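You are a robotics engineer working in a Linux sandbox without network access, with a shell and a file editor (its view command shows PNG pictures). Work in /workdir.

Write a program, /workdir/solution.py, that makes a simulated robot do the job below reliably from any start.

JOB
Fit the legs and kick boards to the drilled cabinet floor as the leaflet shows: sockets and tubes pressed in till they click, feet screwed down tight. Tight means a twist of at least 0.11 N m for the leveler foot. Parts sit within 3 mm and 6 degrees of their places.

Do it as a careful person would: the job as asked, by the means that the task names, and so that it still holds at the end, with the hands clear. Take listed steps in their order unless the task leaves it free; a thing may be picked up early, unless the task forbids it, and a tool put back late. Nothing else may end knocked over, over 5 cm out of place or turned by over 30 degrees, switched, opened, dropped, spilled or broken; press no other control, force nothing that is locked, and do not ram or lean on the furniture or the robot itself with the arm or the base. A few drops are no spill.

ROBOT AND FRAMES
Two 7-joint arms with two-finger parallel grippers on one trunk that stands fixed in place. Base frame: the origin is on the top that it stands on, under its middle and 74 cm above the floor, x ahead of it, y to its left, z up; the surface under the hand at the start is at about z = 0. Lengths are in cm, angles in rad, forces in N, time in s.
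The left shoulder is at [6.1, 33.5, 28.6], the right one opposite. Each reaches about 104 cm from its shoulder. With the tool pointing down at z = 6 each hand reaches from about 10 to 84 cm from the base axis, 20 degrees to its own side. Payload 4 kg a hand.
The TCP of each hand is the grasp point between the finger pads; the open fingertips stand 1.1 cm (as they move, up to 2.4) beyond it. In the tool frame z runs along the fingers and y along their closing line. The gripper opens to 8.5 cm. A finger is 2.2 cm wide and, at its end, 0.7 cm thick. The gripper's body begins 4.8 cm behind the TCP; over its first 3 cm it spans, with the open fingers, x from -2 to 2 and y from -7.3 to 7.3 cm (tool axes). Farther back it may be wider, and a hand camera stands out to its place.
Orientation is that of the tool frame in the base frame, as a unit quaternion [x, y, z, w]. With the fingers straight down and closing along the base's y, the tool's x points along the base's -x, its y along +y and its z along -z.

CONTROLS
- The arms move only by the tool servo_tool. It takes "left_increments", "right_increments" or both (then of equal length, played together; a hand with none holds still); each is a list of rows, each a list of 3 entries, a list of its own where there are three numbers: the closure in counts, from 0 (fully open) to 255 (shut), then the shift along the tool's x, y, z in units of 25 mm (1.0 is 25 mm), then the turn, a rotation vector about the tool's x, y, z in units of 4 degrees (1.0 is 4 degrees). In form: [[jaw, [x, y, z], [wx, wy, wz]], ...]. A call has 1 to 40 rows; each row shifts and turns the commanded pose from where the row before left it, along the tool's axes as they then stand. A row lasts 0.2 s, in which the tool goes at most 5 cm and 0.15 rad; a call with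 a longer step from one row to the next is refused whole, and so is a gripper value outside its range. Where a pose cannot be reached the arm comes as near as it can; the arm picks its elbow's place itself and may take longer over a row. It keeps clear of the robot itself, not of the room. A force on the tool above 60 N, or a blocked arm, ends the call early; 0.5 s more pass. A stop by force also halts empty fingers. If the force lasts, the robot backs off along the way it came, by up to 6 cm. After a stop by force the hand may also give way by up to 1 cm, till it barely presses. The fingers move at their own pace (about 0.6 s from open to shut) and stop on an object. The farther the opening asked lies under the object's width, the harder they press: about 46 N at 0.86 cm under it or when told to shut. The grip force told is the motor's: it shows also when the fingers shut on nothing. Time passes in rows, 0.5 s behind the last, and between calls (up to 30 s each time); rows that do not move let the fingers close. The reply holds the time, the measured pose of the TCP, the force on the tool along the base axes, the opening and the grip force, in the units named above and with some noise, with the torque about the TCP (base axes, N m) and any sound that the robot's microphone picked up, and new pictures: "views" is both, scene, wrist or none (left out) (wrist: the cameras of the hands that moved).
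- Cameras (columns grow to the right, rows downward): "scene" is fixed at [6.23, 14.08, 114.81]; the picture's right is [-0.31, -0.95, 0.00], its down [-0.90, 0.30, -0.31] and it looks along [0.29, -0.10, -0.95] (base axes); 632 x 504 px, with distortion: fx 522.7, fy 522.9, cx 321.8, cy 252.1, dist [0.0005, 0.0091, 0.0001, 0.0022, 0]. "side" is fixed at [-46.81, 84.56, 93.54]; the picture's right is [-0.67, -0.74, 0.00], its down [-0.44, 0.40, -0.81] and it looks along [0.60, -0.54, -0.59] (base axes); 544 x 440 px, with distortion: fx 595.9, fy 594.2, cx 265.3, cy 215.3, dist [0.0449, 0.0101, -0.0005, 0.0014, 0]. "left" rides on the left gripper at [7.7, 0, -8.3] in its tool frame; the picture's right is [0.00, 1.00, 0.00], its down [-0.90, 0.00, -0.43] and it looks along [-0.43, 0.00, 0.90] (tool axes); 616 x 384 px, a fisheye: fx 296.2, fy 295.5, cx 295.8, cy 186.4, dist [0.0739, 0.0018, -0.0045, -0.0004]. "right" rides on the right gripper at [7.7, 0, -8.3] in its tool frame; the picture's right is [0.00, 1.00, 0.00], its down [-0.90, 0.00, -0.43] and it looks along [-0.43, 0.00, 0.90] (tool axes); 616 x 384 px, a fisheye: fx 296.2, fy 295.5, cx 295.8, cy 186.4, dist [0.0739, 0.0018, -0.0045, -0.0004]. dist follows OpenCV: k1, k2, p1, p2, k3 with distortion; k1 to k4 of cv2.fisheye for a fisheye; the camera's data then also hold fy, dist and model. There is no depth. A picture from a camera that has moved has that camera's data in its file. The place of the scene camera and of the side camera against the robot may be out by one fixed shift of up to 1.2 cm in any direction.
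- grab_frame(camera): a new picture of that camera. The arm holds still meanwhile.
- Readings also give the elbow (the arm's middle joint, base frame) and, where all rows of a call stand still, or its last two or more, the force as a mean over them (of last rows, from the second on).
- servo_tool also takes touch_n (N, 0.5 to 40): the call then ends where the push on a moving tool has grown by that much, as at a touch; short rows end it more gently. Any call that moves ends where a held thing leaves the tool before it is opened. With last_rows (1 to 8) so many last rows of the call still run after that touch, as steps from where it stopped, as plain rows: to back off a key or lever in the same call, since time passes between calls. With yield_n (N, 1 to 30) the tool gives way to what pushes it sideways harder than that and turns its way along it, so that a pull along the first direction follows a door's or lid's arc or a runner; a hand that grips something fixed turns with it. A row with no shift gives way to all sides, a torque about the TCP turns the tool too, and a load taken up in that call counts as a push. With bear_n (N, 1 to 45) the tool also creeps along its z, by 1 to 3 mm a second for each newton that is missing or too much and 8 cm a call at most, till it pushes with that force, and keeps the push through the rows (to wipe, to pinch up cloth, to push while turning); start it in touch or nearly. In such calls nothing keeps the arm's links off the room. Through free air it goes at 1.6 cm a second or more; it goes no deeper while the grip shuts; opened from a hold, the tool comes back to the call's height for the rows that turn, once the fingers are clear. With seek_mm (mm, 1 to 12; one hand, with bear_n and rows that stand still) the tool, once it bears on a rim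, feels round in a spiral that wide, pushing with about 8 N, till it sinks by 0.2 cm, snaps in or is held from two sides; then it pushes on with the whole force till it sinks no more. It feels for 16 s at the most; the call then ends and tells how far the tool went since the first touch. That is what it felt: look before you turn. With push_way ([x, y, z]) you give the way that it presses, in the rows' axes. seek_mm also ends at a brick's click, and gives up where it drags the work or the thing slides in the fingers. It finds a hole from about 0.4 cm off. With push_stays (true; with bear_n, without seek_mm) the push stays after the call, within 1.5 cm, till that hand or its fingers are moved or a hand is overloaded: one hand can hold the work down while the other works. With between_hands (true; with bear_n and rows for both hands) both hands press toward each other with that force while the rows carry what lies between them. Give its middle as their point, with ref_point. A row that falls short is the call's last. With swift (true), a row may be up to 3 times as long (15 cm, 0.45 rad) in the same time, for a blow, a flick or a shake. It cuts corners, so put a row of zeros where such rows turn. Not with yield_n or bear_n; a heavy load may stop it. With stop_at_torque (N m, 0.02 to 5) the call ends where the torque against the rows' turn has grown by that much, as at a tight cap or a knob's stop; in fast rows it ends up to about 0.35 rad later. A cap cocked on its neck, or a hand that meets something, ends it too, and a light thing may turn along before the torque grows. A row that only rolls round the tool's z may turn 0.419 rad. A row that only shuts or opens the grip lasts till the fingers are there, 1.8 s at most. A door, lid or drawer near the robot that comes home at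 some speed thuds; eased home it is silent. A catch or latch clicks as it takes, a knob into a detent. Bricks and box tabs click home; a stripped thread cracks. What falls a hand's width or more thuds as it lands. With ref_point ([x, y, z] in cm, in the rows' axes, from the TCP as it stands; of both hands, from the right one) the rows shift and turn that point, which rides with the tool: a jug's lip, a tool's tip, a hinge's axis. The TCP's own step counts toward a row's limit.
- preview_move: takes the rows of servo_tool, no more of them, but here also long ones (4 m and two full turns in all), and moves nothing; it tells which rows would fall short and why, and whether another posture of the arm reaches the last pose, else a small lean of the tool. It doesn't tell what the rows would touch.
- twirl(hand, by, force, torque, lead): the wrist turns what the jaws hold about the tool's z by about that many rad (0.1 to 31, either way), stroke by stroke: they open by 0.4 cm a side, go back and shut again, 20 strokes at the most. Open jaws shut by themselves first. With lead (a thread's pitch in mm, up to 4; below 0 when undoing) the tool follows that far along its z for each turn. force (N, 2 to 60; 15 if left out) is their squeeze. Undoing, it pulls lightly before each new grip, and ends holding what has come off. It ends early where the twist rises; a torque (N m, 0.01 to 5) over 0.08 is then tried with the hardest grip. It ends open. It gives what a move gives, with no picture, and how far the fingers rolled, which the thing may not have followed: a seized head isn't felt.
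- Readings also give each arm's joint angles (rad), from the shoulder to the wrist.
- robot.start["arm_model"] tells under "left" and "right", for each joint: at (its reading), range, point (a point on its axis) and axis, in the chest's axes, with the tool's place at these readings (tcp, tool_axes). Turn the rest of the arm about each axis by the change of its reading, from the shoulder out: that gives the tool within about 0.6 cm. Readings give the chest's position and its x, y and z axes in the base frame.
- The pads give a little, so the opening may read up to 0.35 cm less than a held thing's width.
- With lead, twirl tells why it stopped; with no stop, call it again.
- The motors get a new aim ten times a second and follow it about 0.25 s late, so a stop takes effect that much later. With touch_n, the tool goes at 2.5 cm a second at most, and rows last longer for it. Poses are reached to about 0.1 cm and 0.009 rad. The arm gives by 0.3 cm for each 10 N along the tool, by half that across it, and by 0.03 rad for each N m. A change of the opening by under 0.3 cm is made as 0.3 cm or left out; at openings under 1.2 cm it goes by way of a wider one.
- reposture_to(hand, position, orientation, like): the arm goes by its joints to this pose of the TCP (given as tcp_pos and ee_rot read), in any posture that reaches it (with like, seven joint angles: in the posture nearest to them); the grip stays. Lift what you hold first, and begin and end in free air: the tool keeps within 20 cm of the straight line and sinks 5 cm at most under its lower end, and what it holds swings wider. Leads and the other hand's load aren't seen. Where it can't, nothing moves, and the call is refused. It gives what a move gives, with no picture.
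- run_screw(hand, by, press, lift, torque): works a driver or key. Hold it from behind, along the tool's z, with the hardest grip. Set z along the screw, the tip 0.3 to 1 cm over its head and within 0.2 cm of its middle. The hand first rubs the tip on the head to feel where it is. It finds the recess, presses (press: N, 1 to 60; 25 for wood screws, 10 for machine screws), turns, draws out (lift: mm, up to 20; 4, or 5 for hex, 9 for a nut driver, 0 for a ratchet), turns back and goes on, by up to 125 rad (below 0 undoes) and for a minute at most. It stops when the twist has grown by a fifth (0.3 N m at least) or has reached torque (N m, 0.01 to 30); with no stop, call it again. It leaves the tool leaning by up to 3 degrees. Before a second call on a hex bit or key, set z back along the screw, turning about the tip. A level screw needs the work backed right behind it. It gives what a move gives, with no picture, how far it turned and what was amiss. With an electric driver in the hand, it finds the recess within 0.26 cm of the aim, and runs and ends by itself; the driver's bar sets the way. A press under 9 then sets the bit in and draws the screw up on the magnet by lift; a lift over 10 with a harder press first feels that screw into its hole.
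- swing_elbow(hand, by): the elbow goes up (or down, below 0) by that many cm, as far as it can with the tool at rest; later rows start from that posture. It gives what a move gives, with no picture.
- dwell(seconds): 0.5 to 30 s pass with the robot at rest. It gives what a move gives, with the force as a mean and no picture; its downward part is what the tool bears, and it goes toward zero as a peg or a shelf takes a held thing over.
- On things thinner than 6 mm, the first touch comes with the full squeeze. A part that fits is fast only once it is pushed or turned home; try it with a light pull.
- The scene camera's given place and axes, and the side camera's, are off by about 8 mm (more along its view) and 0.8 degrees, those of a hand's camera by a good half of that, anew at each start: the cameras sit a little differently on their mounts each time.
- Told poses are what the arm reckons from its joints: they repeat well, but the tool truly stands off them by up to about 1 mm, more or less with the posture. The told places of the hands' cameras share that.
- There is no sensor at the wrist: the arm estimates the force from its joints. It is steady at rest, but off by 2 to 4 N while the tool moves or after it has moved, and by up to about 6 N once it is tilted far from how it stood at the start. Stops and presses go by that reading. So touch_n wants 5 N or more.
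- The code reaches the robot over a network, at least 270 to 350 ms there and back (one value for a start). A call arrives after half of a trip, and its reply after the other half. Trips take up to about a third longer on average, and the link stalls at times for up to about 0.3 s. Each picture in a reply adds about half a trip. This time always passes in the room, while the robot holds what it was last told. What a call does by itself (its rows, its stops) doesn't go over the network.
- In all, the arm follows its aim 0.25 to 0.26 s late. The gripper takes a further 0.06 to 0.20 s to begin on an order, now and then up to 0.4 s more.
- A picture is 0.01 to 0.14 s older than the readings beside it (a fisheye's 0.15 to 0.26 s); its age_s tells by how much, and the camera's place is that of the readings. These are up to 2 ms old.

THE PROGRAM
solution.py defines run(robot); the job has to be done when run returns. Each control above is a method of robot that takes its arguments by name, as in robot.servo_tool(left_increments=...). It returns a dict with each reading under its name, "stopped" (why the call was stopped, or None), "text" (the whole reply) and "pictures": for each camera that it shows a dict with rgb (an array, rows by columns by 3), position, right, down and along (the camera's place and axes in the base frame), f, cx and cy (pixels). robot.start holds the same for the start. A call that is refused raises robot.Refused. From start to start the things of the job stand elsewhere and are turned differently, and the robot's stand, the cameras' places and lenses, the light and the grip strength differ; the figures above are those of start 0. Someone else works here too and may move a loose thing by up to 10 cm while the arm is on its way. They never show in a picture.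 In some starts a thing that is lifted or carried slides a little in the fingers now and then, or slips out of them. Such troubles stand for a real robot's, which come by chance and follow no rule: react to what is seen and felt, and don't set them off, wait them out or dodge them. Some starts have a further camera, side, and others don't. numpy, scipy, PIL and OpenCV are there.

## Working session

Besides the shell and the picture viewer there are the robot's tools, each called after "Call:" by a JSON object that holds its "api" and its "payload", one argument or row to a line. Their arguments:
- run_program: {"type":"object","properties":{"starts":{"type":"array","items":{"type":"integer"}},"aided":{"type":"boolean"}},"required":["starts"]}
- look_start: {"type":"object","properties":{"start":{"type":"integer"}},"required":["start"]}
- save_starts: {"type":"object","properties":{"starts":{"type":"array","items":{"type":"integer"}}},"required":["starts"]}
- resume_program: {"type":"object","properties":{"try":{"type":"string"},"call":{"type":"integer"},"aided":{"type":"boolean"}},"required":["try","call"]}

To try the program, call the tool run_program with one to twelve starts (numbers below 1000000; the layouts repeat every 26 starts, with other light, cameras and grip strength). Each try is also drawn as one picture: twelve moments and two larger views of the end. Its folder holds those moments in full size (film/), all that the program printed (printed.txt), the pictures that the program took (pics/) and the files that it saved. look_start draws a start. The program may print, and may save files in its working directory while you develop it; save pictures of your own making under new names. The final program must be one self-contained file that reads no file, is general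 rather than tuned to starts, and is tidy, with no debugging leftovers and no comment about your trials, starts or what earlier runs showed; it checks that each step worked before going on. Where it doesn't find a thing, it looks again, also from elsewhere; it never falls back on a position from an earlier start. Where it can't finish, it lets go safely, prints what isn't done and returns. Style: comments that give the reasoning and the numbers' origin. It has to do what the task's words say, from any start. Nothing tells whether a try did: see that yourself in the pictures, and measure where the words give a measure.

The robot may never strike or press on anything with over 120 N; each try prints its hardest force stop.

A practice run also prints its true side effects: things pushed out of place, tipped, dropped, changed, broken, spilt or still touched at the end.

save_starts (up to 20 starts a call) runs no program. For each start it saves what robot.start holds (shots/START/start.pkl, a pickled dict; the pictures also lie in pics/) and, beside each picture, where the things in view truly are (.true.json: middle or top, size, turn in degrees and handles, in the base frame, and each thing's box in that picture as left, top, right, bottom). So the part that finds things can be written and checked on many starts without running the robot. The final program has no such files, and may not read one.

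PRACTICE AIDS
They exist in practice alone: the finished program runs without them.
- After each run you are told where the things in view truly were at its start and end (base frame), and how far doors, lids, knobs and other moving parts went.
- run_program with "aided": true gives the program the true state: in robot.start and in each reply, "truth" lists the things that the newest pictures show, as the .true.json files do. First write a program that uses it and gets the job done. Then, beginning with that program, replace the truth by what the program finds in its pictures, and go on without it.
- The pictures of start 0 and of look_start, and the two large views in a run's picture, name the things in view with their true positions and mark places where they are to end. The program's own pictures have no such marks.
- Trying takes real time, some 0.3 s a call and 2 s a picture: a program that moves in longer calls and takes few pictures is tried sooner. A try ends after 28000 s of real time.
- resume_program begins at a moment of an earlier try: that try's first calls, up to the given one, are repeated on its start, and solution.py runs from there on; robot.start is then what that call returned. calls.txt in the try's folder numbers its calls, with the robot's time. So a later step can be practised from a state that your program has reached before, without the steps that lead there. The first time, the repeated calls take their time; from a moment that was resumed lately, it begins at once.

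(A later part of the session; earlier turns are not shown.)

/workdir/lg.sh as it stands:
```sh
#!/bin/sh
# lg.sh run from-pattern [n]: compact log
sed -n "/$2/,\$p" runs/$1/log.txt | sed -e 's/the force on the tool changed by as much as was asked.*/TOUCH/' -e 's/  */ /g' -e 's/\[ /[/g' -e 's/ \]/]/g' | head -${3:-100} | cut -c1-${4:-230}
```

Call:
{"api": "resume_program", "payload": {
  "try": "012_start7",
  "call": 219,
  "aided": true
}}

```text
start 7: the program ran to its end; ended at 1008 s after 236 calls; force stops 0; side effects: none; picture: runs/013_start7/film.png
truly, at the start (base frame, cm): drilled cabinet floor middle [29.0, -7.0, 0.9], turned -2.0 degrees; long kick board middle [31.9, 37.0, 4.5], turned -143.0 degrees; short kick board middle [37.5, 20.2, 4.5], turned 180.0 degrees; corner connector middle [43.7, 12.8, 4.5], turned 17.0 degrees; leveler socket middle [30.7, -57.2, 2.1], turned 167.0 degrees; leveler socket middle [33.2, -29.5, 2.3], turned -90.0 degrees; leveler socket middle [41.8, -29.5, 2.3], turned -90.0 degrees; leveler socket middle [50.4, -29.5, 2.3], turned -90.0 degrees; leveler tube middle [18.9, -36.0, 1.4], turned 56.0 degrees; leveler tube middle [20.4, -41.7, 4.6], turned 92.0 degrees; leveler tube middle [16.9, -28.1, 1.4], turned 134.0 degrees; leveler tube middle [50.4, -37.5, 4.6], turned -90.0 degrees; leveler foot middle [55.2, -57.2, 1.7], turned -114.0 degrees; leveler foot middle [33.4, -40.8, 1.7], turned -65.0 degrees; leveler foot middle [44.5, -55.4, 1.7], turned 62.0 degrees; leveler foot middle [50.4, -45.0, 1.9], turned -90.0 degrees
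truly, at the end (base frame, cm): drilled cabinet floor middle [29.1, -7.3, 0.9], turned -2.0 degrees; long kick board middle [29.9, -16.4, 6.3], turned -2.0 degrees; short kick board middle [18.1, -5.7, 6.3], turned -92.0 degrees; corner connector middle [15.7, -17.8, 6.3], turned -3.0 degrees; leveler socket middle [19.4, -14.4, 2.7], turned -89.0 degrees; leveler socket middle [38.4, -15.1, 2.7], turned -77.0 degrees; leveler socket middle [19.9, 0.6, 2.7], turned -32.0 degrees; leveler socket middle [38.9, -0.1, 2.7], turned -32.0 degrees; leveler tube middle [38.4, -15.1, 6.9], turned -63.0 degrees; leveler tube middle [19.4, -14.4, 6.9], turned 81.0 degrees; leveler tube middle [19.9, 0.6, 6.9], turned 40.0 degrees; leveler tube middle [38.9, -0.1, 6.9], turned -88.0 degrees; leveler foot middle [38.4, -15.1, 11.6], turned 153.0 degrees; leveler foot middle [19.4, -14.4, 12.6], turned 66.0 degrees; leveler foot middle [38.9, -0.1, 11.9], turned -27.0 degrees; leveler foot middle [19.9, 0.6, 13.1], turned 43.0 degrees
t 1007.5 calls 455 cpu 13
```

```bash
cd /workdir; ./lg.sh 013_start7 "checkpoint" 150 250 | grep -v "repos" | sed -e 's/the torque against.*/TORQ/' | cut -c1-210
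```

```text
== checkpoint 219 short board t 0 cpu 1
> step short board
 > choose short board
 plan left cost 1.4 grip 0.0 [37.6 22.48 4.52] -> [15.63 -5.73 6.39] seat z [-0. -0. -1.] [0. 0. -1.] open 3.8 2.5999999999999996
 > fetch 
 #220 477s L servo1 at [29.75 -18.44 16.7] off [-0.02 -0.05 0.01] [0.1 -0.6 0.1] F [0.2 -0.2 -0.1] T [0.08 0.08 0.21] w 3.84 q 
 #223 look 0 left
 part short board [37.35 20.03 4.52] tilt 0.0 sc 0.49 ERR [-0.15 -0.17 0.02] ttilt 0 dyaw -0.1 moved [-0.24 -0.11 -0.]
 #224 485s L servo3 at [37.33 22.48 11.32] off [0.03 -0.1 0.07] [-0.2 -0.1 -0.] F [1.3 0.5 -0.6] T [-0.02 0. 0.19] w 3.84 q 
 #225 486s L servo1 at [37.4 22.26 11.4] off [-0.01 0.01 0.06] [-0.3 -0.1 -0.1] F [0.6 0.9 -0.6] T [-0.17 -0.18 0.22] w 3.84 q 
 #226 488s L servo7 {'touch_n': 8} at [37.42 22.23 7.88] off [-0.03 0.04 0.08] [0. -0. -0.1] F [0.6 0.9 -0.2] T [0.11 0.03 0.22] w 3.84 q 
 #227 489s L servo1 at [37.41 22.33 7.9] off [-0.02 -0.06 0.06] [-0.3 0. -0.2] F [0.4 3.4 0.] T [0.14 -0.04 0.28] w 1.2 q 
 #228 491s L servo4 at [37.33 22.27 14.96] off [0.06 0. 0.] [0. -0. -0.1] F [0.6 0.8 -1.8] T [-0.01 0.11 0.11] w 1.2 q 
 > insert 
 #231 look 1 left
 load short board [18.12 -5.89 13.19] tilt 1.9 sc 0.52 ERR [0.12 -0.19 0.59] ttilt 0 dyaw -0.9 change [0.06 0.1 -0.01] [-0. -2. 0.4]
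 floor 0.73 floor [29.16 -7.11 1.04] tilt 0.1 sc 0.00 ERR [0.16 -0.01 0.14] ttilt 0 dyaw -0.4 change [0.15 0.06 0.03] [0.07 0.12 0.05]
 #232 503s L servo1 at [15.68 -5.7 15.11] off [0.02 -0. 0.01] [0.2 0. -0.] F [1.5 1.3 -1.2] T [-0.08 0.23 0.14] w 1.2 q 
 #233 506s L servo11 {'touch_n': 6} at [15.63 -5.74 13.61] off [0.07 0.04 0.01] [0.2 0. -0.] F [0.6 1.1 -1.6] T [-0.18 0.2 0.15] w 1.2 q 
 #234 509s L servo11 {'touch_n': 8} at [15.65 -5.73 10.31] off [0.05 0.03 -0.89] [0.4 0.1 0.2] F [0.7 0.5 -1.8] T [0.07 0.08 0.17] w 1.2 q stopped in row 11 (left hand): TOUCH
 #235 511s L servo8 {'bear_n': 12} at [15.65 -5.75 10.26] off [0. 0.02 0.05] [0.2 -0. 0.] F [0.3 4.7 11.2] T [-0.1 0.16 0.18] w 1.2 q 
 #236 513s L servo1 at [15.65 -5.74 10.28] off [0. -0.01 -0.02] [0. -0. 0.] F [1.2 0.7 -0.4] T [-0.11 0.1 0.28] w 2.64 q 
 #237 515s L servo4 at [15.75 -5.86 16.75] off [-0.1 0.11 0.51] [-0.4 0.1 0.1] F [0.2 1.5 0.2] T [-0.19 0.09 0.25] w 2.64 q 
 #238 516s L servo1 at [15.6 -5.81 17.25] off [0.05 0.06 0.01] [-0.1 -0.1 -0.] F [1.1 1.7 -0.1] T [-0.17 0.08 0.14] w 2.64 q 
 #239 look 2 left
 floor 0.69 floor [29.16 -7.12 1.03] tilt 0.2 sc 0.00 ERR [0.16 -0.02 0.13] ttilt 0 dyaw -0.4 change [-0. -0.02 -0.01] [0.05 0. 0.01]
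== checkpoint 239 connector t 515.8 cpu 2
> step connector
 > choose connector
 plan left cost 0.8 grip 0.0 [43.48 12.28 4.5] -> [15.48 -18.21 8.79] seat z [0. 0. -1.] [-0. 0. -1.] open 5.2 4.0
 > fetch 
 #240 518s L servo1 at [15.6 -5.8 17.23] off [0.05 0.05 0.03] [-0.1 -0.1 -0.5] F [0.7 1.3 -0.2] T [-0.12 -0.03 0.16] w 5.23 q 
 #242 look 3 left
 part connector [43.69 12.65 4.49] tilt 0.0 sc 0.69 ERR [-0.01 -0.15 -0.01] ttilt 0 dyaw -0.4 moved [-0.06 -0.13 -0.01]
 #243 526s L servo3 at [43.7 12.63 13.04] off [-0.01 0.02 0.07] [-0.1 -0.2 0.1] F [0. -0.1 0.2] T [0.1 -0.07 0.08] w 5.23 q 
 #244 529s L servo7 {'touch_n': 8} at [43.72 12.62 9.57] off [-0.03 0.03 0.04] [-0.1 -0.2 -0.] F [0.3 0.7 0.2] T [-0.1 0.01 0.32] w 5.23 q 
 #245 531s L servo1 at [43.73 12.62 9.62] off [-0.04 0.03 -0.01] [-0.1 -0.2 -0.] F [0.3 0.8 0.4] T [-0.05 -0.01 0.3] w 2.57 q 
 #246 532s L servo4 at [43.68 12.62 16.69] off [0.01 0.03 -0.08] [0. -0.1 -0.] F [2.2 0.4 -0.7] T [0.1 0.29 0.22] w 2.57 q 
 > insert 
 #249 look 4 left
 load connector [15.8 -17.93 17.34] tilt 1.2 sc 0.67 ERR [-0.1 -0.13 -0.06] ttilt 1 dyaw -0.6 change [-0.08 0.11 0.02] [0.9 0.6 -0.]
 floor 0.66 floor [29.05 -7.13 0.96] tilt 0.1 sc 0.00 ERR [0.05 -0.03 0.06] ttilt 0 dyaw -0.4 change [-0.1 -0.01 -0.07] [-0.09 -0.04 -0.]
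 target [-13.35 -11.41 1.8] long board [29.96 -16.26 6.34] tilt 0.1 sc 0.50 ERR [0.06 -0.06 0.04] ttilt 0 dyaw -0.5 short board [18.05 -5.73 6.36] tilt 0.1 sc 0.52 ERR [0.05 -0.03 0.06] ttilt 0 dyaw -0.3
 #250 540s L servo2 at [15.91 -17.74 20.96] off [0.04 0.01 0.02] [-0.2 -0. 0.1] F [0.3 2.6 0.7] T [-0.14 0.03 0.25] w 2.57 q 
 #251 543s L servo10 {'touch_n': 6} at [15.93 -17.75 20.38] off [0.02 0.02 -0.9] [-0.2 -0. 0.2] F [0.3 1.8 0.8] T [-0.14 -0.1 0.09] w 2.57 q stopped in row 8 (left hand): TOUCH
 #252 544s L servo1 at [15.94 -17.76 21.07] off [-0.01 0.01 0.01] [0. -0. 0.] F [0.9 1. -0.7] T [-0.09 0.04 0.17] w 2.57 q 
 #253 look 5 left
 load connector [15.78 -17.87 15.89] tilt 0.5 sc 0.66 ERR [-0.12 -0.07 -0.11] ttilt 1 dyaw -0.5 change [-0.06 0.04 0.03] [0.1 0.1 -0.1]
 floor 0.66 floor [29.03 -7.17 0.94] tilt 0.1 sc 0.00 ERR [0.03 -0.07 0.04] ttilt 0 dyaw -0.4 change [-0.02 -0.03 -0.02] [-0.03 -0.02 -0.01]
 target [-13.33 -11.43 1.8] long board [29.95 -16.31 6.33] tilt 0.1 sc 0.50 ERR [0.05 -0.11 0.03] ttilt 0 dyaw -0.6 short board [18.04 -5.75 6.33] tilt 0.1 sc 0.52 ERR [0.04 -0.05 0.03] ttilt 0 dyaw -0.3
 #254 545s L servo1 at [15.94 -17.74 21.] off [0.05 0. -0.01] [0.1 -0.1 0.1] F [0.8 0.9 -0.7] T [-0.1 -0.03 0.11] w 2.57 q 
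 #255 548s L servo10 {'touch_n': 6} at [16.01 -17.78 20.38] off [-0.02 0.04 -0.89] [0.1 -0.1 0.1] F [1. 1. 0.] T [-0.03 0.03 0.18] w 2.57 q stopped in row 8 (left hand): TOUCH
 #256 549s L servo1 at [16.04 -17.73 21.12] off [-0.03 -0.05 -0.04] [-0. 0. 0.] F [1.5 1.5 -1.5] T [0.01 0.11 0.08] w 2.57 q 
 #257 look 6 left
 load connector [15.81 -17.89 15.92] tilt 0.0 sc 0.65 ERR [-0.09 -0.09 -0.08] ttilt 1 dyaw -0.4 change [-0.06 0.02 0.02] [-0. 0. -0.1]
 floor 0.66 floor [29.02 -7.15 0.95] tilt 0.1 sc 0.00 ERR [0.02 -0.05 0.05] ttilt 0 dyaw -0.4 change [-0.01 0.02 0.01] [0.02 -0.02 -0.01]
 target [-13.32 -11.49 1.8] long board [29.92 -16.3 6.33] tilt 0.1 sc 0.50 ERR [0.02 -0.1 0.03] ttilt 0 dyaw -0.4 short board [18.03 -5.73 6.33] tilt 0.1 sc 0.52 ERR [0.03 -0.03 0.03] ttilt 0 dyaw -0.2
 #258 552s L servo1 at [16.15 -17.78 21.12] off [0.04 0.01 -0.11] [0.1 -0.1 -0.] F [1.2 1.9 -1.7] T [-0.19 0.14 0.2] w 2.57 q 
 #259 554s L servo10 {'touch_n': 6} at [16.16 -17.8 20.37] off [0.03 0.03 -0.86] [0.1 -0.1 -0.] F [0.7 2. 0.3] T [-0.09 0.01 0.21] w 2.57 q stopped in row 8 (left hand): TOUCH
 #260 556s L servo1 at [16.15 -17.7 20.95] off [0.01 -0.1 0.12] [-0. 0. 0.] F [1.1 2.5 -1.] T [-0.28 0. 0.14] w 2.57 q 
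 #261 look 7 left
 load connector [15.93 -17.87 15.76] tilt 0.3 sc 0.65 ERR [-0.17 -0.07 -0.14] ttilt 1 dyaw -0.3 change [-0.02 0.01 -0.01] [-0. 0.3 -0.1]
 floor 0.66 floor [29.02 -7.14 0.96] tilt 0.1 sc 0.00 ERR [0.02 -0.04 0.06] ttilt 0 dyaw -0.4 change [0. 0.01 0.01] [-0.03 0.02 0.04]
 target [-13.35 -11.48 1.8] long board [29.94 -16.28 6.34] tilt 0.1 sc 0.50 ERR [0.04 -0.08 0.04] ttilt 0 dyaw -0.4 short board [18.03 -5.74 6.34] tilt 0.1 sc 0.52 ERR [0.03 -0.04 0.04] ttilt 0 dyaw -0.3
 #262 558s L servo1 at [15.96 -17.56 20.99] off [0.01 -0.05 0.03] [0.1 0.2 -0.1] F [1.1 2.1 -0.3] T [-0.13 0.09 0.19] w 2.57 q 
 #263 560s L servo11 {'touch_n': 6} at [15.96 -17.58 20.37] off [0.01 -0.03 -0.85] [0.1 0.2 -0.1] F [-0.4 2.5 1.3] T [-0.18 -0.1 0.19] w 2.57 q stopped in row 8 (left hand): TOUCH
 #264 561s L servo1 at [15.95 -17.55 21.13] off [0.01 -0.03 -0.06] [-0. 0. 0.] F [-0.1 1.5 0.2] T [-0.05 -0.03 0.28] w 2.57 q 
 #265 look 8 left
 load connector [15.73 -17.73 15.93] tilt 0.2 sc 0.67 ERR [-0.17 -0.13 -0.07] ttilt 1 dyaw -0.2 change [0.01 -0.01 0.01] [-0.1 -0.1 -0.]
 floor 0.65 floor [29.02 -7.14 0.96] tilt 0.2 sc 0.00 ERR [0.02 -0.04 0.06] ttilt 0 dyaw -0.4 change [0. 0. 0.] [0.08 -0.03 -0.05]
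 target [-13.34 -11.58 1.8] long board [29.91 -16.31 6.33] tilt 0.1 sc 0.50 ERR [0.01 -0.11 0.03] ttilt 0 dyaw -0.1 short board [18.03 -5.73 6.34] tilt 0.2 sc 0.52 ERR [0.03 -0.03 0.04] ttilt 0 dyaw -0.3
 #266 563s L servo1 at [15.95 -17.93 20.94] off [-0.01 -0.05 0.07] [0.3 0.1 -0.2] F [-0.1 2.3 0.5] T [-0.18 -0.03 0.32] w 2.57 q 
 #267 566s L servo10 {'touch_n': 6} at [15.92 -17.99 20.41] off [0.02 0.01 -0.9] [0.3 0.1 -0.2] F [1.1 2.5 0.8] T [-0.22 0.08 0.17] w 2.57 q stopped in row 8 (left hand): TOUCH
 #268 566s L servo1 at [15.91 -17.93 21.12] off [0.01 -0.06 -0.01] [0.1 -0. -0.] F [0.7 1.9 -1.3] T [-0.23 0.17 0.12] w 2.57 q 
 #269 look 9 left
 load connector [15.71 -18.13 15.91] tilt 0.2 sc 0.60 ERR [-0.19 -0.13 -0.09] ttilt 1 dyaw -0.2 change [0.03 0.01 0.01] [0. -0.1 -0.]
 floor 0.65 floor [29.02 -7.12 0.94] tilt 0.1 sc 0.00 ERR [0.02 -0.02 0.04] ttilt 0 dyaw -0.4 change [-0.01 0.01 -0.01] [-0.07 0. 0.03]
 target [-13.35 -11.48 1.8] long board [29.94 -16.29 6.33] tilt 0.1 sc 0.50 ERR [0.04 -0.09 0.03] ttilt 0 dyaw -0.5 short board [18.02 -5.74 6.33] tilt 0.1 sc 0.52 ERR [0.02 -0.04 0.03] ttilt 0 dyaw -0.3
 #270 568s L servo1 at [16.05 -17.56 20.99] off [0.02 -0.03 0.04] [-0.2 -0.2 0.1] F [1.2 1.7 0.4] T [-0.22 0.14 0.2] w 2.57 q 
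 #271 571s L servo10 {'touch_n': 6} at [16.04 -17.62 20.39] off [0.03 0.03 -0.86] [-0.2 -0.2 0.1] F [1.1 1.4 2.] T [-0.05 0.15 0.23] w 2.57 q stopped in row 8 (left hand): TOUCH
 #272 572s L servo1 at [16.11 -17.54 21.11] off [-0.07 -0.08 -0.02] [-0. 0. -0.] F [1.2 0.7 1.4] T [0.04 -0.01 0.18] w 2.57 q 
 #273 look 10 left
 load connector [15.83 -17.7 15.89] tilt 0.3 sc 0.68 ERR [-0.17 -0.1 -0.11] ttilt 1 dyaw -0.6 change [-0.06 0. 0.01] [-0. -0. 0.]
 floor 0.64 floor [29.02 -7.14 0.93] tilt 0.1 sc 0.00 ERR [0.02 -0.04 0.03] ttilt 0 dyaw -0.4 change [0.01 -0.01 -0.01] [0.01 0.03 -0.03]
 target [-13.34 -11.54 1.8] long board [29.93 -16.33 6.32] tilt 0.1 sc 0.50 ERR [0.03 -0.13 0.02] ttilt 0 dyaw -0.4 short board [18.03 -5.73 6.32] tilt 0.1 sc 0.52 ERR [0.03 -0.03 0.02] ttilt 0 dyaw -0.3
 #274 574s L servo1 at [15.99 -17.75 21.07] off [-0.08 -0.03 -0.04] [-0.1 -0.2 0.1] F [1.5 0.2 1.4] T [0.13 0.14 0.13] w 2.57 q 
 #275 576s L servo10 {'touch_n': 6} at [15.93 -17.76 20.34] off [-0.02 -0.02 -0.81] [-0.1 -0.2 0.1] F [2. 0.6 1.9] T [-0.14 0.25 0.17] w 2.57 q stopped in row 8 (left hand): TOUCH
 #276 577s L servo1 at [15.93 -17.75 21.13] off [0. -0.01 -0.09] [-0. 0. -0.] F [1.7 0.2 1.6] T [-0.08 0.06 0.06] w 2.57 q 
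 #277 look 11 left
 load connector [15.71 -17.89 15.92] tilt 0.3 sc 0.62 ERR [-0.09 -0.09 -0.18] ttilt 1 dyaw -0.5 change [0.03 -0.01 -0.01] [0.1 0.4 -0.1]
 floor 0.66 floor [29.04 -7.13 0.93] tilt 0.1 sc 0.00 ERR [0.04 -0.03 0.03] ttilt 0 dyaw -0.4 change [0.02 0.01 -0.01] [-0.02 -0.03 0.03]
 target [-13.34 -11.5 1.8] long board [29.96 -16.32 6.31] tilt 0.1 sc 0.50 ERR [0.06 -0.12 0.01] ttilt 0 dyaw -0.5 short board [18.04 -5.73 6.3] tilt 0.1 sc 0.52 ERR [0.04 -0.03 0.] ttilt 0 dyaw -0.3
 #278 579s L servo1 at [16.15 -17.83 21.09] off [-0.02 -0.05 -0.08] [-0.2 0.1 0.1] F [1.7 0.2 0.7] T [-0.09 0.11 0.07] w 2.57 q 
 #279 582s L servo10 {'touch_n': 6} at [16.09 -17.9 20.39] off [0.04 0.02 -0.88] [-0.2 0.1 0.1] F [2.1 0.4 0.2] T [0.02 0.3 0.21] w 2.57 q stopped in row 9 (left hand): TOUCH
 #280 583s L servo1 at [16.09 -17.88 21.09] off [-0. -0.02 0.] [-0. 0. -0.] F [0.7 0.5 -0.5] T [0.08 0.05 0.04] w 2.57 q 
 #281 look 12 left
 load connector [15.82 -18.02 15.9] tilt 0.2 sc 0.64 ERR [-0.18 -0.12 -0.2] ttilt 1 dyaw -0.5 change [-0.03 -0. -0.02] [-0.1 -0.2 0.]
 floor 0.65 floor [29.01 -7.12 0.93] tilt 0.1 sc 0.00 ERR [0.01 -0.02 0.03] ttilt 0 dyaw -0.5 change [-0.03 0.01 0.] [0.01 0.02 -0.04]
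 target [-13.37 -11.47 1.8] long board [29.94 -16.31 6.31] tilt 0.1 sc 0.50 ERR [0.04 -0.11 0.01] ttilt 0 dyaw -0.7 short board [18.01 -5.71 6.31] tilt 0.1 sc 0.52 ERR [0.01 -0.01 0.01] ttilt 0 dyaw -0.4
 #282 584s L servo1 at [16.29 -17.69 21.02] off [0.02 -0.01 -0.03] [0.4 0.2 -0.4] F [0.1 -0.6 -0.2] T [0.11 0.01 0.14] w 2.57 q 
 #283 587s L servo10 {'touch_n': 6} at [16.34 -17.67 20.4] off [-0.03 -0.03 -0.91] [0.4 0.2 -0.4] F [1.8 1. 1.] T [0.19 0.22 0.11] w 2.57 q stopped in row 8 (left hand): TOUCH
 #284 588s L servo1 at [16.33 -17.68 21.11] off [0.01 0.01 -0.01] [0. -0. -0.] F [1.2 0.9 -0.5] T [0.05 0.12 0.03] w 2.57 q 
 #285 look 13 left
 load connector [16.14 -17.87 15.89] tilt 0.4 sc 0.65 ERR [-0.16 -0.07 -0.11] ttilt 1 dyaw -0.1 change [0.07 -0.02 0.03] [-0.1 -0.3 0.]
 floor 0.66 floor [29.02 -7.16 0.95] tilt 0.1 sc 0.00 ERR [0.02 -0.06 0.05] ttilt 0 dyaw -0.4 change [0.01 -0.04 0.02] [0.05 0.01 0.03]
 target [-13.35 -11.47 1.8] long board [29.95 -16.36 6.32] tilt 0.0 sc 0.50 ERR [0.05 -0.16 0.02] ttilt 0 dyaw -0.6 short board [18.03 -5.78 6.33] tilt 0.2 sc 0.52 ERR [0.03 -0.08 0.03] ttilt 0 dyaw -0.4
 #286 590s L servo1 at [15.83 -17.5 21.01] off [-0. -0.02 0.02] [0.1 0.2 0.1] F [0.8 1.4 -0.7] T [0.01 0.11 0.3] w 2.57 q 
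 #287 592s L servo10 {'touch_n': 6} at [15.82 -17.58 20.38] off [0.01 0.06 -0.85] [0.1 0.2 0.1] F [1.1 0.6 -0.9] T [-0.01 0.2 0.08] w 2.57 q stopped in row 9 (left hand): TOUCH
 #288 593s L servo1 at [15.82 -17.54 21.07] off [-0. -0.04 0.01] [0.1 -0. -0.] F [-0.4 0.6 -0.4] T [-0.07 -0.15 0.14] w 2.57 q 
 #289 look 14 left
 load connector [15.62 -17.71 15.86] tilt 0.4 sc 0.67 ERR [-0.18 -0.11 -0.14] ttilt 1 dyaw -0.6 change [-0.05 0.02 -0.] [0. 0.2 0.]
 floor 0.66 floor [29.02 -7.15 0.95] tilt 0.1 sc 0.00 ERR [0.02 -0.05 0.05] ttilt 0 dyaw -0.4 change [-0. 0.01 0.] [-0.06 -0. 0.02]
 target [-13.33 -11.51 1.8] long board [29.92 -16.37 6.33] tilt 0.1 sc 0.50 ERR [0.02 -0.17 0.03] ttilt 0 dyaw -0.6 short board [18.03 -5.75 6.33] tilt 0.1 sc 0.52 ERR [0.03 -0.05 0.03] ttilt 0 dyaw -0.3
 #290 595s L servo1 at [15.88 -17.99 21.] off [0.01 -0.05 0.04] [-0.3 -0.2 0.2] F [-0.4 0.8 0.5] T [0.03 -0.07 0.14] w 2.57 q 
 #291 598s L servo10 {'touch_n': 6} at [15.88 -18.03 20.39] off [0.01 -0.01 -0.85] [-0.3 -0.2 0.2] F [0.3 0.4 1.9] T [0.01 -0.02 0.31] w 2.57 q stopped in row 8 (left hand): TOUCH
 #292 598s L servo1 at [15.87 -18.02 21.12] off [0.01 -0.01 -0.03] [0.1 -0. -0.] F [0.9 -0.3 1.4] T [0.15 0.04 0.18] w 2.57 q 
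 #293 look 15 left
 load connector [15.63 -18.16 15.91] tilt 0.2 sc 0.61 ERR [-0.17 -0.06 -0.09] ttilt 1 dyaw -0.6 change [0. -0.01 -0.01] [-0. 0.1 -0.]
 floor 0.65 floor [29.03 -7.12 0.95] tilt 0.1 sc 0.00 ERR [0.03 -0.02 0.05] ttilt 0 dyaw -0.4 change [0.01 0.03 0.01] [-0.03 -0.01 -0.]
 target [-13.35 -11.46 1.8] long board [29.95 -16.33 6.34] tilt 0.1 sc 0.50 ERR [0.05 -0.13 0.04] ttilt 0 dyaw -0.7 short board [18.03 -5.73 6.33] tilt 0.1 sc 0.52 ERR [0.03 -0.03 0.03] ttilt 0 dyaw -0.3
 #294 600s L servo1 at [16.22 -17.47 21.08] off [-0.03 0.02 -0.04] [0.3 -0.2 -0.3] F [0.7 -0.2 1.5] T [0.05 -0.01 0.11] w 2.57 q 
 #295 603s L servo10 {'touch_n': 6} at [16.19 -17.48 20.39] off [-0. 0.03 -0.85] [0.3 -0.2 -0.3] F [0.6 0.7 2.1] T [-0.16 0.04 0.25] w 2.57 q stopped in row 9 (left hand): TOUCH
 #296 604s L servo1 at [16.19 -17.45 21.13] off [0. -0.03 -0.04] [0. 0. -0.] F [1.5 -0.1 -0.3] T [0.13 0.2 0.2] w 2.57 q 
 #297 look 16 left
 load connector [15.95 -17.62 15.9] tilt 0.4 sc 0.67 ERR [-0.15 -0.12 -0.1] ttilt 1 dyaw -0.2 change [0.03 -0.01 0.03] [0. -0.2 0.1]
 floor 0.64 floor [29.03 -7.14 0.93] tilt 0.1 sc 0.00 ERR [0.03 -0.04 0.03] ttilt 0 dyaw -0.4 change [-0. -0.02 -0.03] [0.04 0.02 -0.02]
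 target [-13.34 -11.55 1.8] long board [29.93 -16.36 6.31] tilt 0.1 sc 0.50 ERR [0.03 -0.16 0.01] ttilt 0 dyaw -0.4 short board [18.04 -5.72 6.31] tilt 0.1 sc 0.52 ERR [0.04 -0.02 0.01] ttilt 0 dyaw -0.3
 #298 606s L servo1 at [15.69 -17.81 20.99] off [0.03 -0.02 0.05] [-0.2 0.3 0.3] F [0.8 0.5 -0.5] T [0.03 0. 0.19] w 2.57 q 
 #299 609s L servo11 {'touch_n': 6} at [15.69 -17.82 19.46] off [0.03 -0.01 0.08] [-0.2 0.3 0.2] F [1.5 -0.5 0.] T [0.07 0.14 0.28] w 2.57 q 
 #300 613s L servo15 {'touch_n': 8} at [15.74 -17.77 13.93] off [-0.02 -0.06 0.01] [-0.2 0.3 0.2] F [1.5 1.7 -1.2] T [-0.12 0.18 0.22] w 2.57 q 
 #301 614s L servo1 at [15.74 -17.76 13.95] off [-0.02 -0.07 -0.01] [-0.2 0.3 0.2] F [1.4 1.8 -0.8] T [-0.13 0.17 0.21] w 4.03 q 
 #302 616s L servo4 at [15.71 -17.75 20.98] off [0.01 -0.08 -0.04] [-0. 0.3 0.2] F [-0.2 0.8 -0.6] T [0. -0.14 0.08] w 4.03 q 
 #303 look 17 left
 floor 0.63 floor [29.02 -7.16 0.95] tilt 0.0 sc 0.00 ERR [0.02 -0.06 0.05] ttilt 0 dyaw -0.5 change [-0.01 -0.02 0.02] [-0.05 0. -0.04]
== checkpoint 303 foot t 615.7 cpu 6
> step foot
 > choose foot
 plan right cost 0.9 grip 0.0 [55.08 -57.2 1.63] -> [38.32 -14.91 12.75] seat z [-0.04 0.03 -1.] [0. 0. -1.] open 7.4 6.199999999999999
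 > fetch 
 #304 618s R servo1 at [24.67 -56.25 43.39] off [-0.01 -0.02 0.02] [-0.1 -0.2 -0.2] F [-0.4 0. -2.1] T [0.2 -0.23 0.18] w 7.44 q 
```

```bash
cd /workdir && ./lg.sh 013_start7 "checkpoint 303" 400 400 | grep "stop_at\|servo3 at\|touch_n\|strokes\|load\|floor" | sed -e 's/off \[[^]]*\] \[[^]]*\]//' -e 's/stopped in row \([0-9]*\) (.* hand): the torque.*/TORQ \1/' -e "s/{'stop_at_torque': 0.25}/TURN/" -e 's/floor \[.*ERR/ERR/' | cut -c1-150 | head -75
```

```text
 #309 631s R servo3 at [55.05 -57.27 7.17]  F [0. 0.4 -1.] T [-0.26 -0.22 0.16] w 7.44 q 
 #310 633s R servo7 {'touch_n': 8} at [55.04 -57.26 3.69]  F [-1.8 -0.9 0.] T [0.18 -0.37 0.] w 7.44 q 
 load foot [38.15 -14.99 15.17] tilt 2.9 sc 0.56 ERR [-0.25 -0.19 -0.13] ttilt 1 change [-0.32 0.04 0.02] [-0.1 2.5 -0.]
 floor 0.65 ERR [-0.03 -0.14 0.08] ttilt 0 dyaw -0.5 change [-0.04 -0.08 0.03] [0.06 -0.09 -0.03]
 #316 644s R servo10 {'touch_n': 6} at [38.34 -14.83 14.84]  F [-2. -0.9 0.5] T [0.14 -0.36 0.11] w 4.68 q stopped in row 8 (right hand): TOUCH
 > strokes right foot
 #317 650s R servo22 TURN at [38.46 -15.05 14.86]  F [0.5 1.2 3.2] T [0.02 -0.27 0.29] w 4.68 q [0.7 0.3 0.3 2.1 -0.2 0.7 -2.8] 
 #318 652s R servo3 at [38.47 -15.06 14.86]  F [0.2 1.5 3.7] T [0.14 -0.28 0.31] w 4.68 q 
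 #320 655s R servo3 at [38.45 -15.08 14.87]  F [-0.9 0.2 -0.7] T [0.18 -0.35 0.22] w 6.65 q 
 #322 666s R servo3 at [38.25 -15.21 14.71]  F [-1.1 0.2 -0.8] T [-0.12 -0.41 0.17] w 6.65 q 
 #324 677s R servo40 TURN at [38.2 -15.24 14.44]  F [-6.6 -4.3 6.7] T [0.36 -0.05 0.2] w 4.8 q [0.7 0.3 0.2 2.1 -0.2 0.7 -2.4] 
 #325 678s R servo3 TURN at [38.1 -15.16 14.4]  F [-6.3 -1. 6.6] T [0.22 0.03 0.06] w 4.8 q [0.8 0.3 0.3 2.1 -0.2 0.7 -2.8] 
 #326 680s R servo3 at [38.1 -15.16 14.4]  F [-6.7 -1.2 7.4] T [0.27 0.03 0.05] w 4.8 q 
 #328 683s R servo3 at [38.1 -15.16 14.4]  F [0. -0.4 0.6] T [0.17 -0.13 0.03] w 6.65 q 
 #330 694s R servo3 at [38.33 -15.21 14.22]  F [-1.5 -0.7 -0.1] T [0.08 -0.46 0.25] w 6.65 q 
 #332 705s R servo40 TURN at [38.28 -15.1 13.96]  F [-5.6 -1.3 5.4] T [0.18 -0.11 0.23] w 4.75 q [0.7 0.4 0.2 2.1 -0.2 0.7 -2.4] 
 #333 706s R servo3 TURN at [38.26 -15.08 13.94]  F [-3.7 0. 3.7] T [0.24 -0.31 0.16] w 4.75 q [0.8 0.4 0.3 2.1 -0.2 0.7 -2.8] 
 #334 708s R servo3 at [38.26 -15.08 13.94]  F [-4. -0.1 4.2] T [0.24 -0.34 0.17] w 4.75 q 
 #336 711s R servo3 at [38.26 -15.08 13.93]  F [-1.2 -1.4 -0.9] T [0.19 -0.45 0.13] w 6.6 q 
 #338 721s R servo3 at [38.33 -15.2 13.79]  F [-1. 0. -0.5] T [-0.12 -0.13 0.14] w 6.6 q 
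 #340 732s R servo40 TURN at [38.3 -15.08 13.49]  F [-5.5 2.8 4.6] T [0.01 -0.16 0.16] w 4.73 q [0.7 0.4 0.3 2.1 -0.2 0.7 -2.4] 
 #341 734s R servo3 TURN at [38.3 -15.07 13.47]  F [-4.4 1.1 4.8] T [0.1 -0.19 0.24] w 4.73 q [0.8 0.4 0.4 2.1 -0.2 0.7 -2.8] 
 #342 735s R servo3 at [38.3 -15.07 13.47]  F [-4.6 1. 5.6] T [0.08 -0.05 0.3] w 4.73 q 
 #344 738s R servo3 at [38.3 -15.07 13.46]  F [-1.5 0. 0.6] T [-0.02 -0.24 0.21] w 6.65 q 
 #346 748s R servo3 at [38.29 -15.18 13.41]  F [-0.2 -0.6 -1.5] T [0.15 -0.27 0.12] w 6.65 q 
 #348 753s R servo40 TURN at [38.3 -15.08 13.41]  F [-0.6 1.2 0.7] T [-0.06 -0.24 0.17] w 4.75 q [-0.2 0.6 -1. 2. 0.7 0.9 1.7] TORQ 5
 #349 754s R servo3 at [38.3 -15.08 13.41]  F [-0.7 0.4 0.5] T [-0.06 -0.23 0.18] w 4.75 q 
 #351 757s R servo3 at [38.3 -15.08 13.4]  F [-0.9 -0.1 0.3] T [0.01 -0.29 0.26] w 6.6 q 
 floor 0.64 ERR [0.08 0.02 0.09] ttilt 0 dyaw 0.1 change [0.2 0.06 0.02] [-0.07 0.19 -0.42]
 #357 767s R servo3 at [44.33 -55.46 7.17]  F [-1.8 0. -0.1] T [0.07 -0.36 0.17] w 7.39 q 
 #358 770s R servo7 {'touch_n': 8} at [44.32 -55.45 3.61]  F [-2. -0.8 0.6] T [0.17 -0.54 0.04] w 7.39 q 
 load foot [39. 0.07 15.23] tilt 2.9 sc 0.51 ERR [-0.1 -0.03 0.03] ttilt 0 change [-0.1 -0.04 0.] [-0. 2.7 0.]
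 floor 0.64 ERR [-0.04 -0.12 0.07] ttilt 0 dyaw 0.0 change [-0.11 -0.14 -0.03] [-0.02 -0.28 -0.07]
 #364 784s R servo11 {'touch_n': 6} at [38.83 -0.16 14.79]  F [-1.5 0.5 0.7] T [0.02 -0.4 0.06] w 4.73 q stopped in row 10 (right hand): TOUCH
 > strokes right foot
 #365 790s R servo18 TURN at [38.9 -0.18 14.66]  F [2.3 0.7 0.3] T [0.14 -0.49 0.28] w 4.73 q [1.2 0.6 0.6 1.8 -0.4 0.9 -2.8] 
 #366 792s R servo3 at [38.9 -0.21 14.66]  F [3. -0.1 0.] T [0.16 -0.43 0.28] w 4.73 q 
 #368 795s R servo3 at [38.9 -0.21 14.66]  F [-0.9 -1. 0.1] T [0.25 -0.26 0.19] w 6.55 q 
 #370 805s R servo3 at [38.72 -0.24 14.62]  F [-0.5 -0.6 -0.8] T [0.14 -0.13 0.13] w 6.55 q 
 #372 816s R servo40 TURN at [38.82 -0.32 14.32]  F [3.1 -2.7 3.2] T [0.16 -0.17 0.35] w 4.75 q [1.1 0.5 0.5 1.8 -0.4 0.9 -2.5] 
 #373 818s R servo3 TURN at [38.73 -0.28 14.28]  F [1.7 -3.4 2.5] T [0.19 -0.06 0.1] w 4.75 q [1.2 0.6 0.6 1.8 -0.4 0.9 -2.8] 
 #374 819s R servo3 at [38.73 -0.28 14.28]  F [1.2 -3.3 3.] T [0.18 -0.09 0.11] w 4.75 q 
 #376 822s R servo3 at [38.71 -0.27 14.16]  F [-0.1 -1.4 -0.4] T [0.18 -0.05 0.24] w 6.65 q 
 #378 832s R servo3 at [38.78 -0.24 14.15]  F [-0.1 -1. -0.2] T [0. -0.08 0.08] w 6.65 q 
 #380 850s R servo40 TURN at [38.78 -0.26 13.82]  F [-1.5 -2.5 -0.5] T [0.26 -0.35 0.25] w 4.8 q [1.1 0.6 0.5 1.8 -0.4 0.9 -2.5] TORQ 40
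 #381 852s R servo3 at [38.78 -0.26 13.82]  F [-1.5 -2.6 -0.5] T [0.27 -0.35 0.25] w 4.8 q 
 #383 854s R servo3 at [38.78 -0.26 13.82]  F [-1.1 -2.4 -0.4] T [0.28 -0.35 0.27] w 6.65 q 
 floor 0.68 ERR [-0.07 0.04 0.08] ttilt 0 dyaw -0.0 change [-0.03 0.06 0.01] [-0.15 0.24 -0.]
 #389 869s R servo3 at [50.28 -45.19 7.24]  F [0.1 -0.5 -0.7] T [0.02 -0.28 0.15] w 7.44 q 
 #390 871s R servo7 {'touch_n': 8} at [50.28 -45.19 3.73]  F [-0.5 -1.4 0.3] T [0.4 0.01 0.09] w 7.44 q 
 load foot [19.79 0.74 15.17] tilt 6.7 sc 0.38 ERR [-0.01 -0.06 -0.23] ttilt 3 change [-0.11 0.01 0.01] [-0.1 6.8 0.]
 floor 0.61 ERR [0.12 -0.17 0.04] ttilt 0 dyaw -0.1 change [0.19 -0.21 -0.03] [0.23 -0.15 -0.11]
 #397 884s R servo10 {'touch_n': 6} at [20. 0.53 15.]  F [-1.3 -2.7 0.3] T [0.47 -0.51 0.03] w 4.85 q stopped in row 8 (right hand): TOUCH
 load foot [20.05 0.35 13.7] tilt 2.0 sc 0.53 ERR [0.05 -0.05 -0.2] ttilt 5 change [-0.07 0.07 0.01] [-0. 1.8 -0.]
 floor 0.63 ERR [0.1 -0.12 0.09] ttilt 0 dyaw -0.0 change [-0.02 0.05 0.05] [0.01 0.07 0.08]
 #401 890s R servo10 {'touch_n': 6} at [19.9 0.58 15.02]  F [-0.5 -2.2 0.1] T [0.28 -0.19 0.17] w 4.85 q stopped in row 8 (right hand): TOUCH
 load foot [19.94 0.33 13.6] tilt 0.5 sc 0.54 ERR [0.14 -0.17 -0.3] ttilt 7 change [-0.04 0.03 0.04] [0. 0.2 -0.]
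 floor 0.64 ERR [0.1 -0.13 0.08] ttilt 0 dyaw -0.0 change [0.01 -0. -0.] [0.02 -0.04 0.]
 #405 895s R servo11 {'touch_n': 6} at [20.14 0.63 15.04]  F [-0.7 -1.4 0.6] T [0.1 -0.17 0.17] w 4.85 q stopped in row 9 (right hand): TOUCH
 load foot [20.16 0.3 13.6] tilt 0.3 sc 0.54 ERR [0.06 -0.2 -0.3] ttilt 7 change [-0.02 0.01 0.03] [0. -0.3 -0.]
 floor 0.64 ERR [0.1 -0.14 0.09] ttilt 0 dyaw -0.1 change [-0. -0.01 0.01] [-0.02 0.01 -0.03]
 #409 901s R servo10 {'touch_n': 6} at [19.88 0.78 15.03]  F [0.5 -0.9 -0.9] T [0.21 -0.07 -0.01] w 4.85 q stopped in row 9 (right hand): TOUCH
 floor 0.66 ERR [0.1 -0.1 0.04] ttilt 0 dyaw -0.0 change [-0. 0.04 -0.05] [-0.03 -0.02 0.01]
 floor 0.65 ERR [0.07 -0.14 0.1] ttilt 0 dyaw 0.0 change [-0.03 -0.04 0.07] [-0. -0.04 0.07]
 #416 912s R servo8 {'touch_n': 8} at [19.87 0.45 14.85]  F [-0.5 -0.7 -0.7] T [0.08 -0.23 0.1] w 6.19 q 
 > strokes right foot
 #418 919s R servo18 TURN at [19.89 0.44 14.93]  F [-0.9 -0.9 5.3] T [0. -0.15 0.28] w 4.8 q [1.6 0.4 0.6 2. -0.3 0.8 -2.8] 
 #419 920s R servo3 at [19.89 0.44 14.93]  F [-0.9 -0.9 5.2] T [0. -0.16 0.28] w 4.8 q 
 #421 924s R servo3 at [19.9 0.42 14.93]  F [0. -0.6 -0.2] T [-0.04 -0.14 0.21] w 6.6 q 
 #423 934s R servo3 at [19.93 0.44 14.75]  F [-0.4 -0.3 0.] T [-0.05 -0.09 0.06] w 6.6 q 
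 #425 944s R servo40 TURN at [19.93 0.5 14.74]  F [-0.3 -1.6 -0.2] T [0.28 -0.34 0.2] w 4.75 q [1. 0.4 -0.2 2. 0.1 0.8 -0.1] TORQ 22
 #426 946s R servo3 at [19.91 0.51 14.73]  F [-0.5 -1.7 -0.2] T [0.3 -0.35 0.19] w 4.75 q 
 #428 949s R servo3 at [19.91 0.51 14.73]  F [-0.6 -1.7 -0.1] T [0.3 -0.36 0.2] w 6.55 q 
 floor 0.68 ERR [0.09 -0.12 0.02] ttilt 0 dyaw -0.0 change [0.02 0.02 -0.08] [-0.03 0.04 -0.06]
 #435 962s R servo3 at [33.5 -40.78 7.55]  F [-1.4 -1.3 1.1] T [0.22 -0.43 0.1] w 7.49 q 
```

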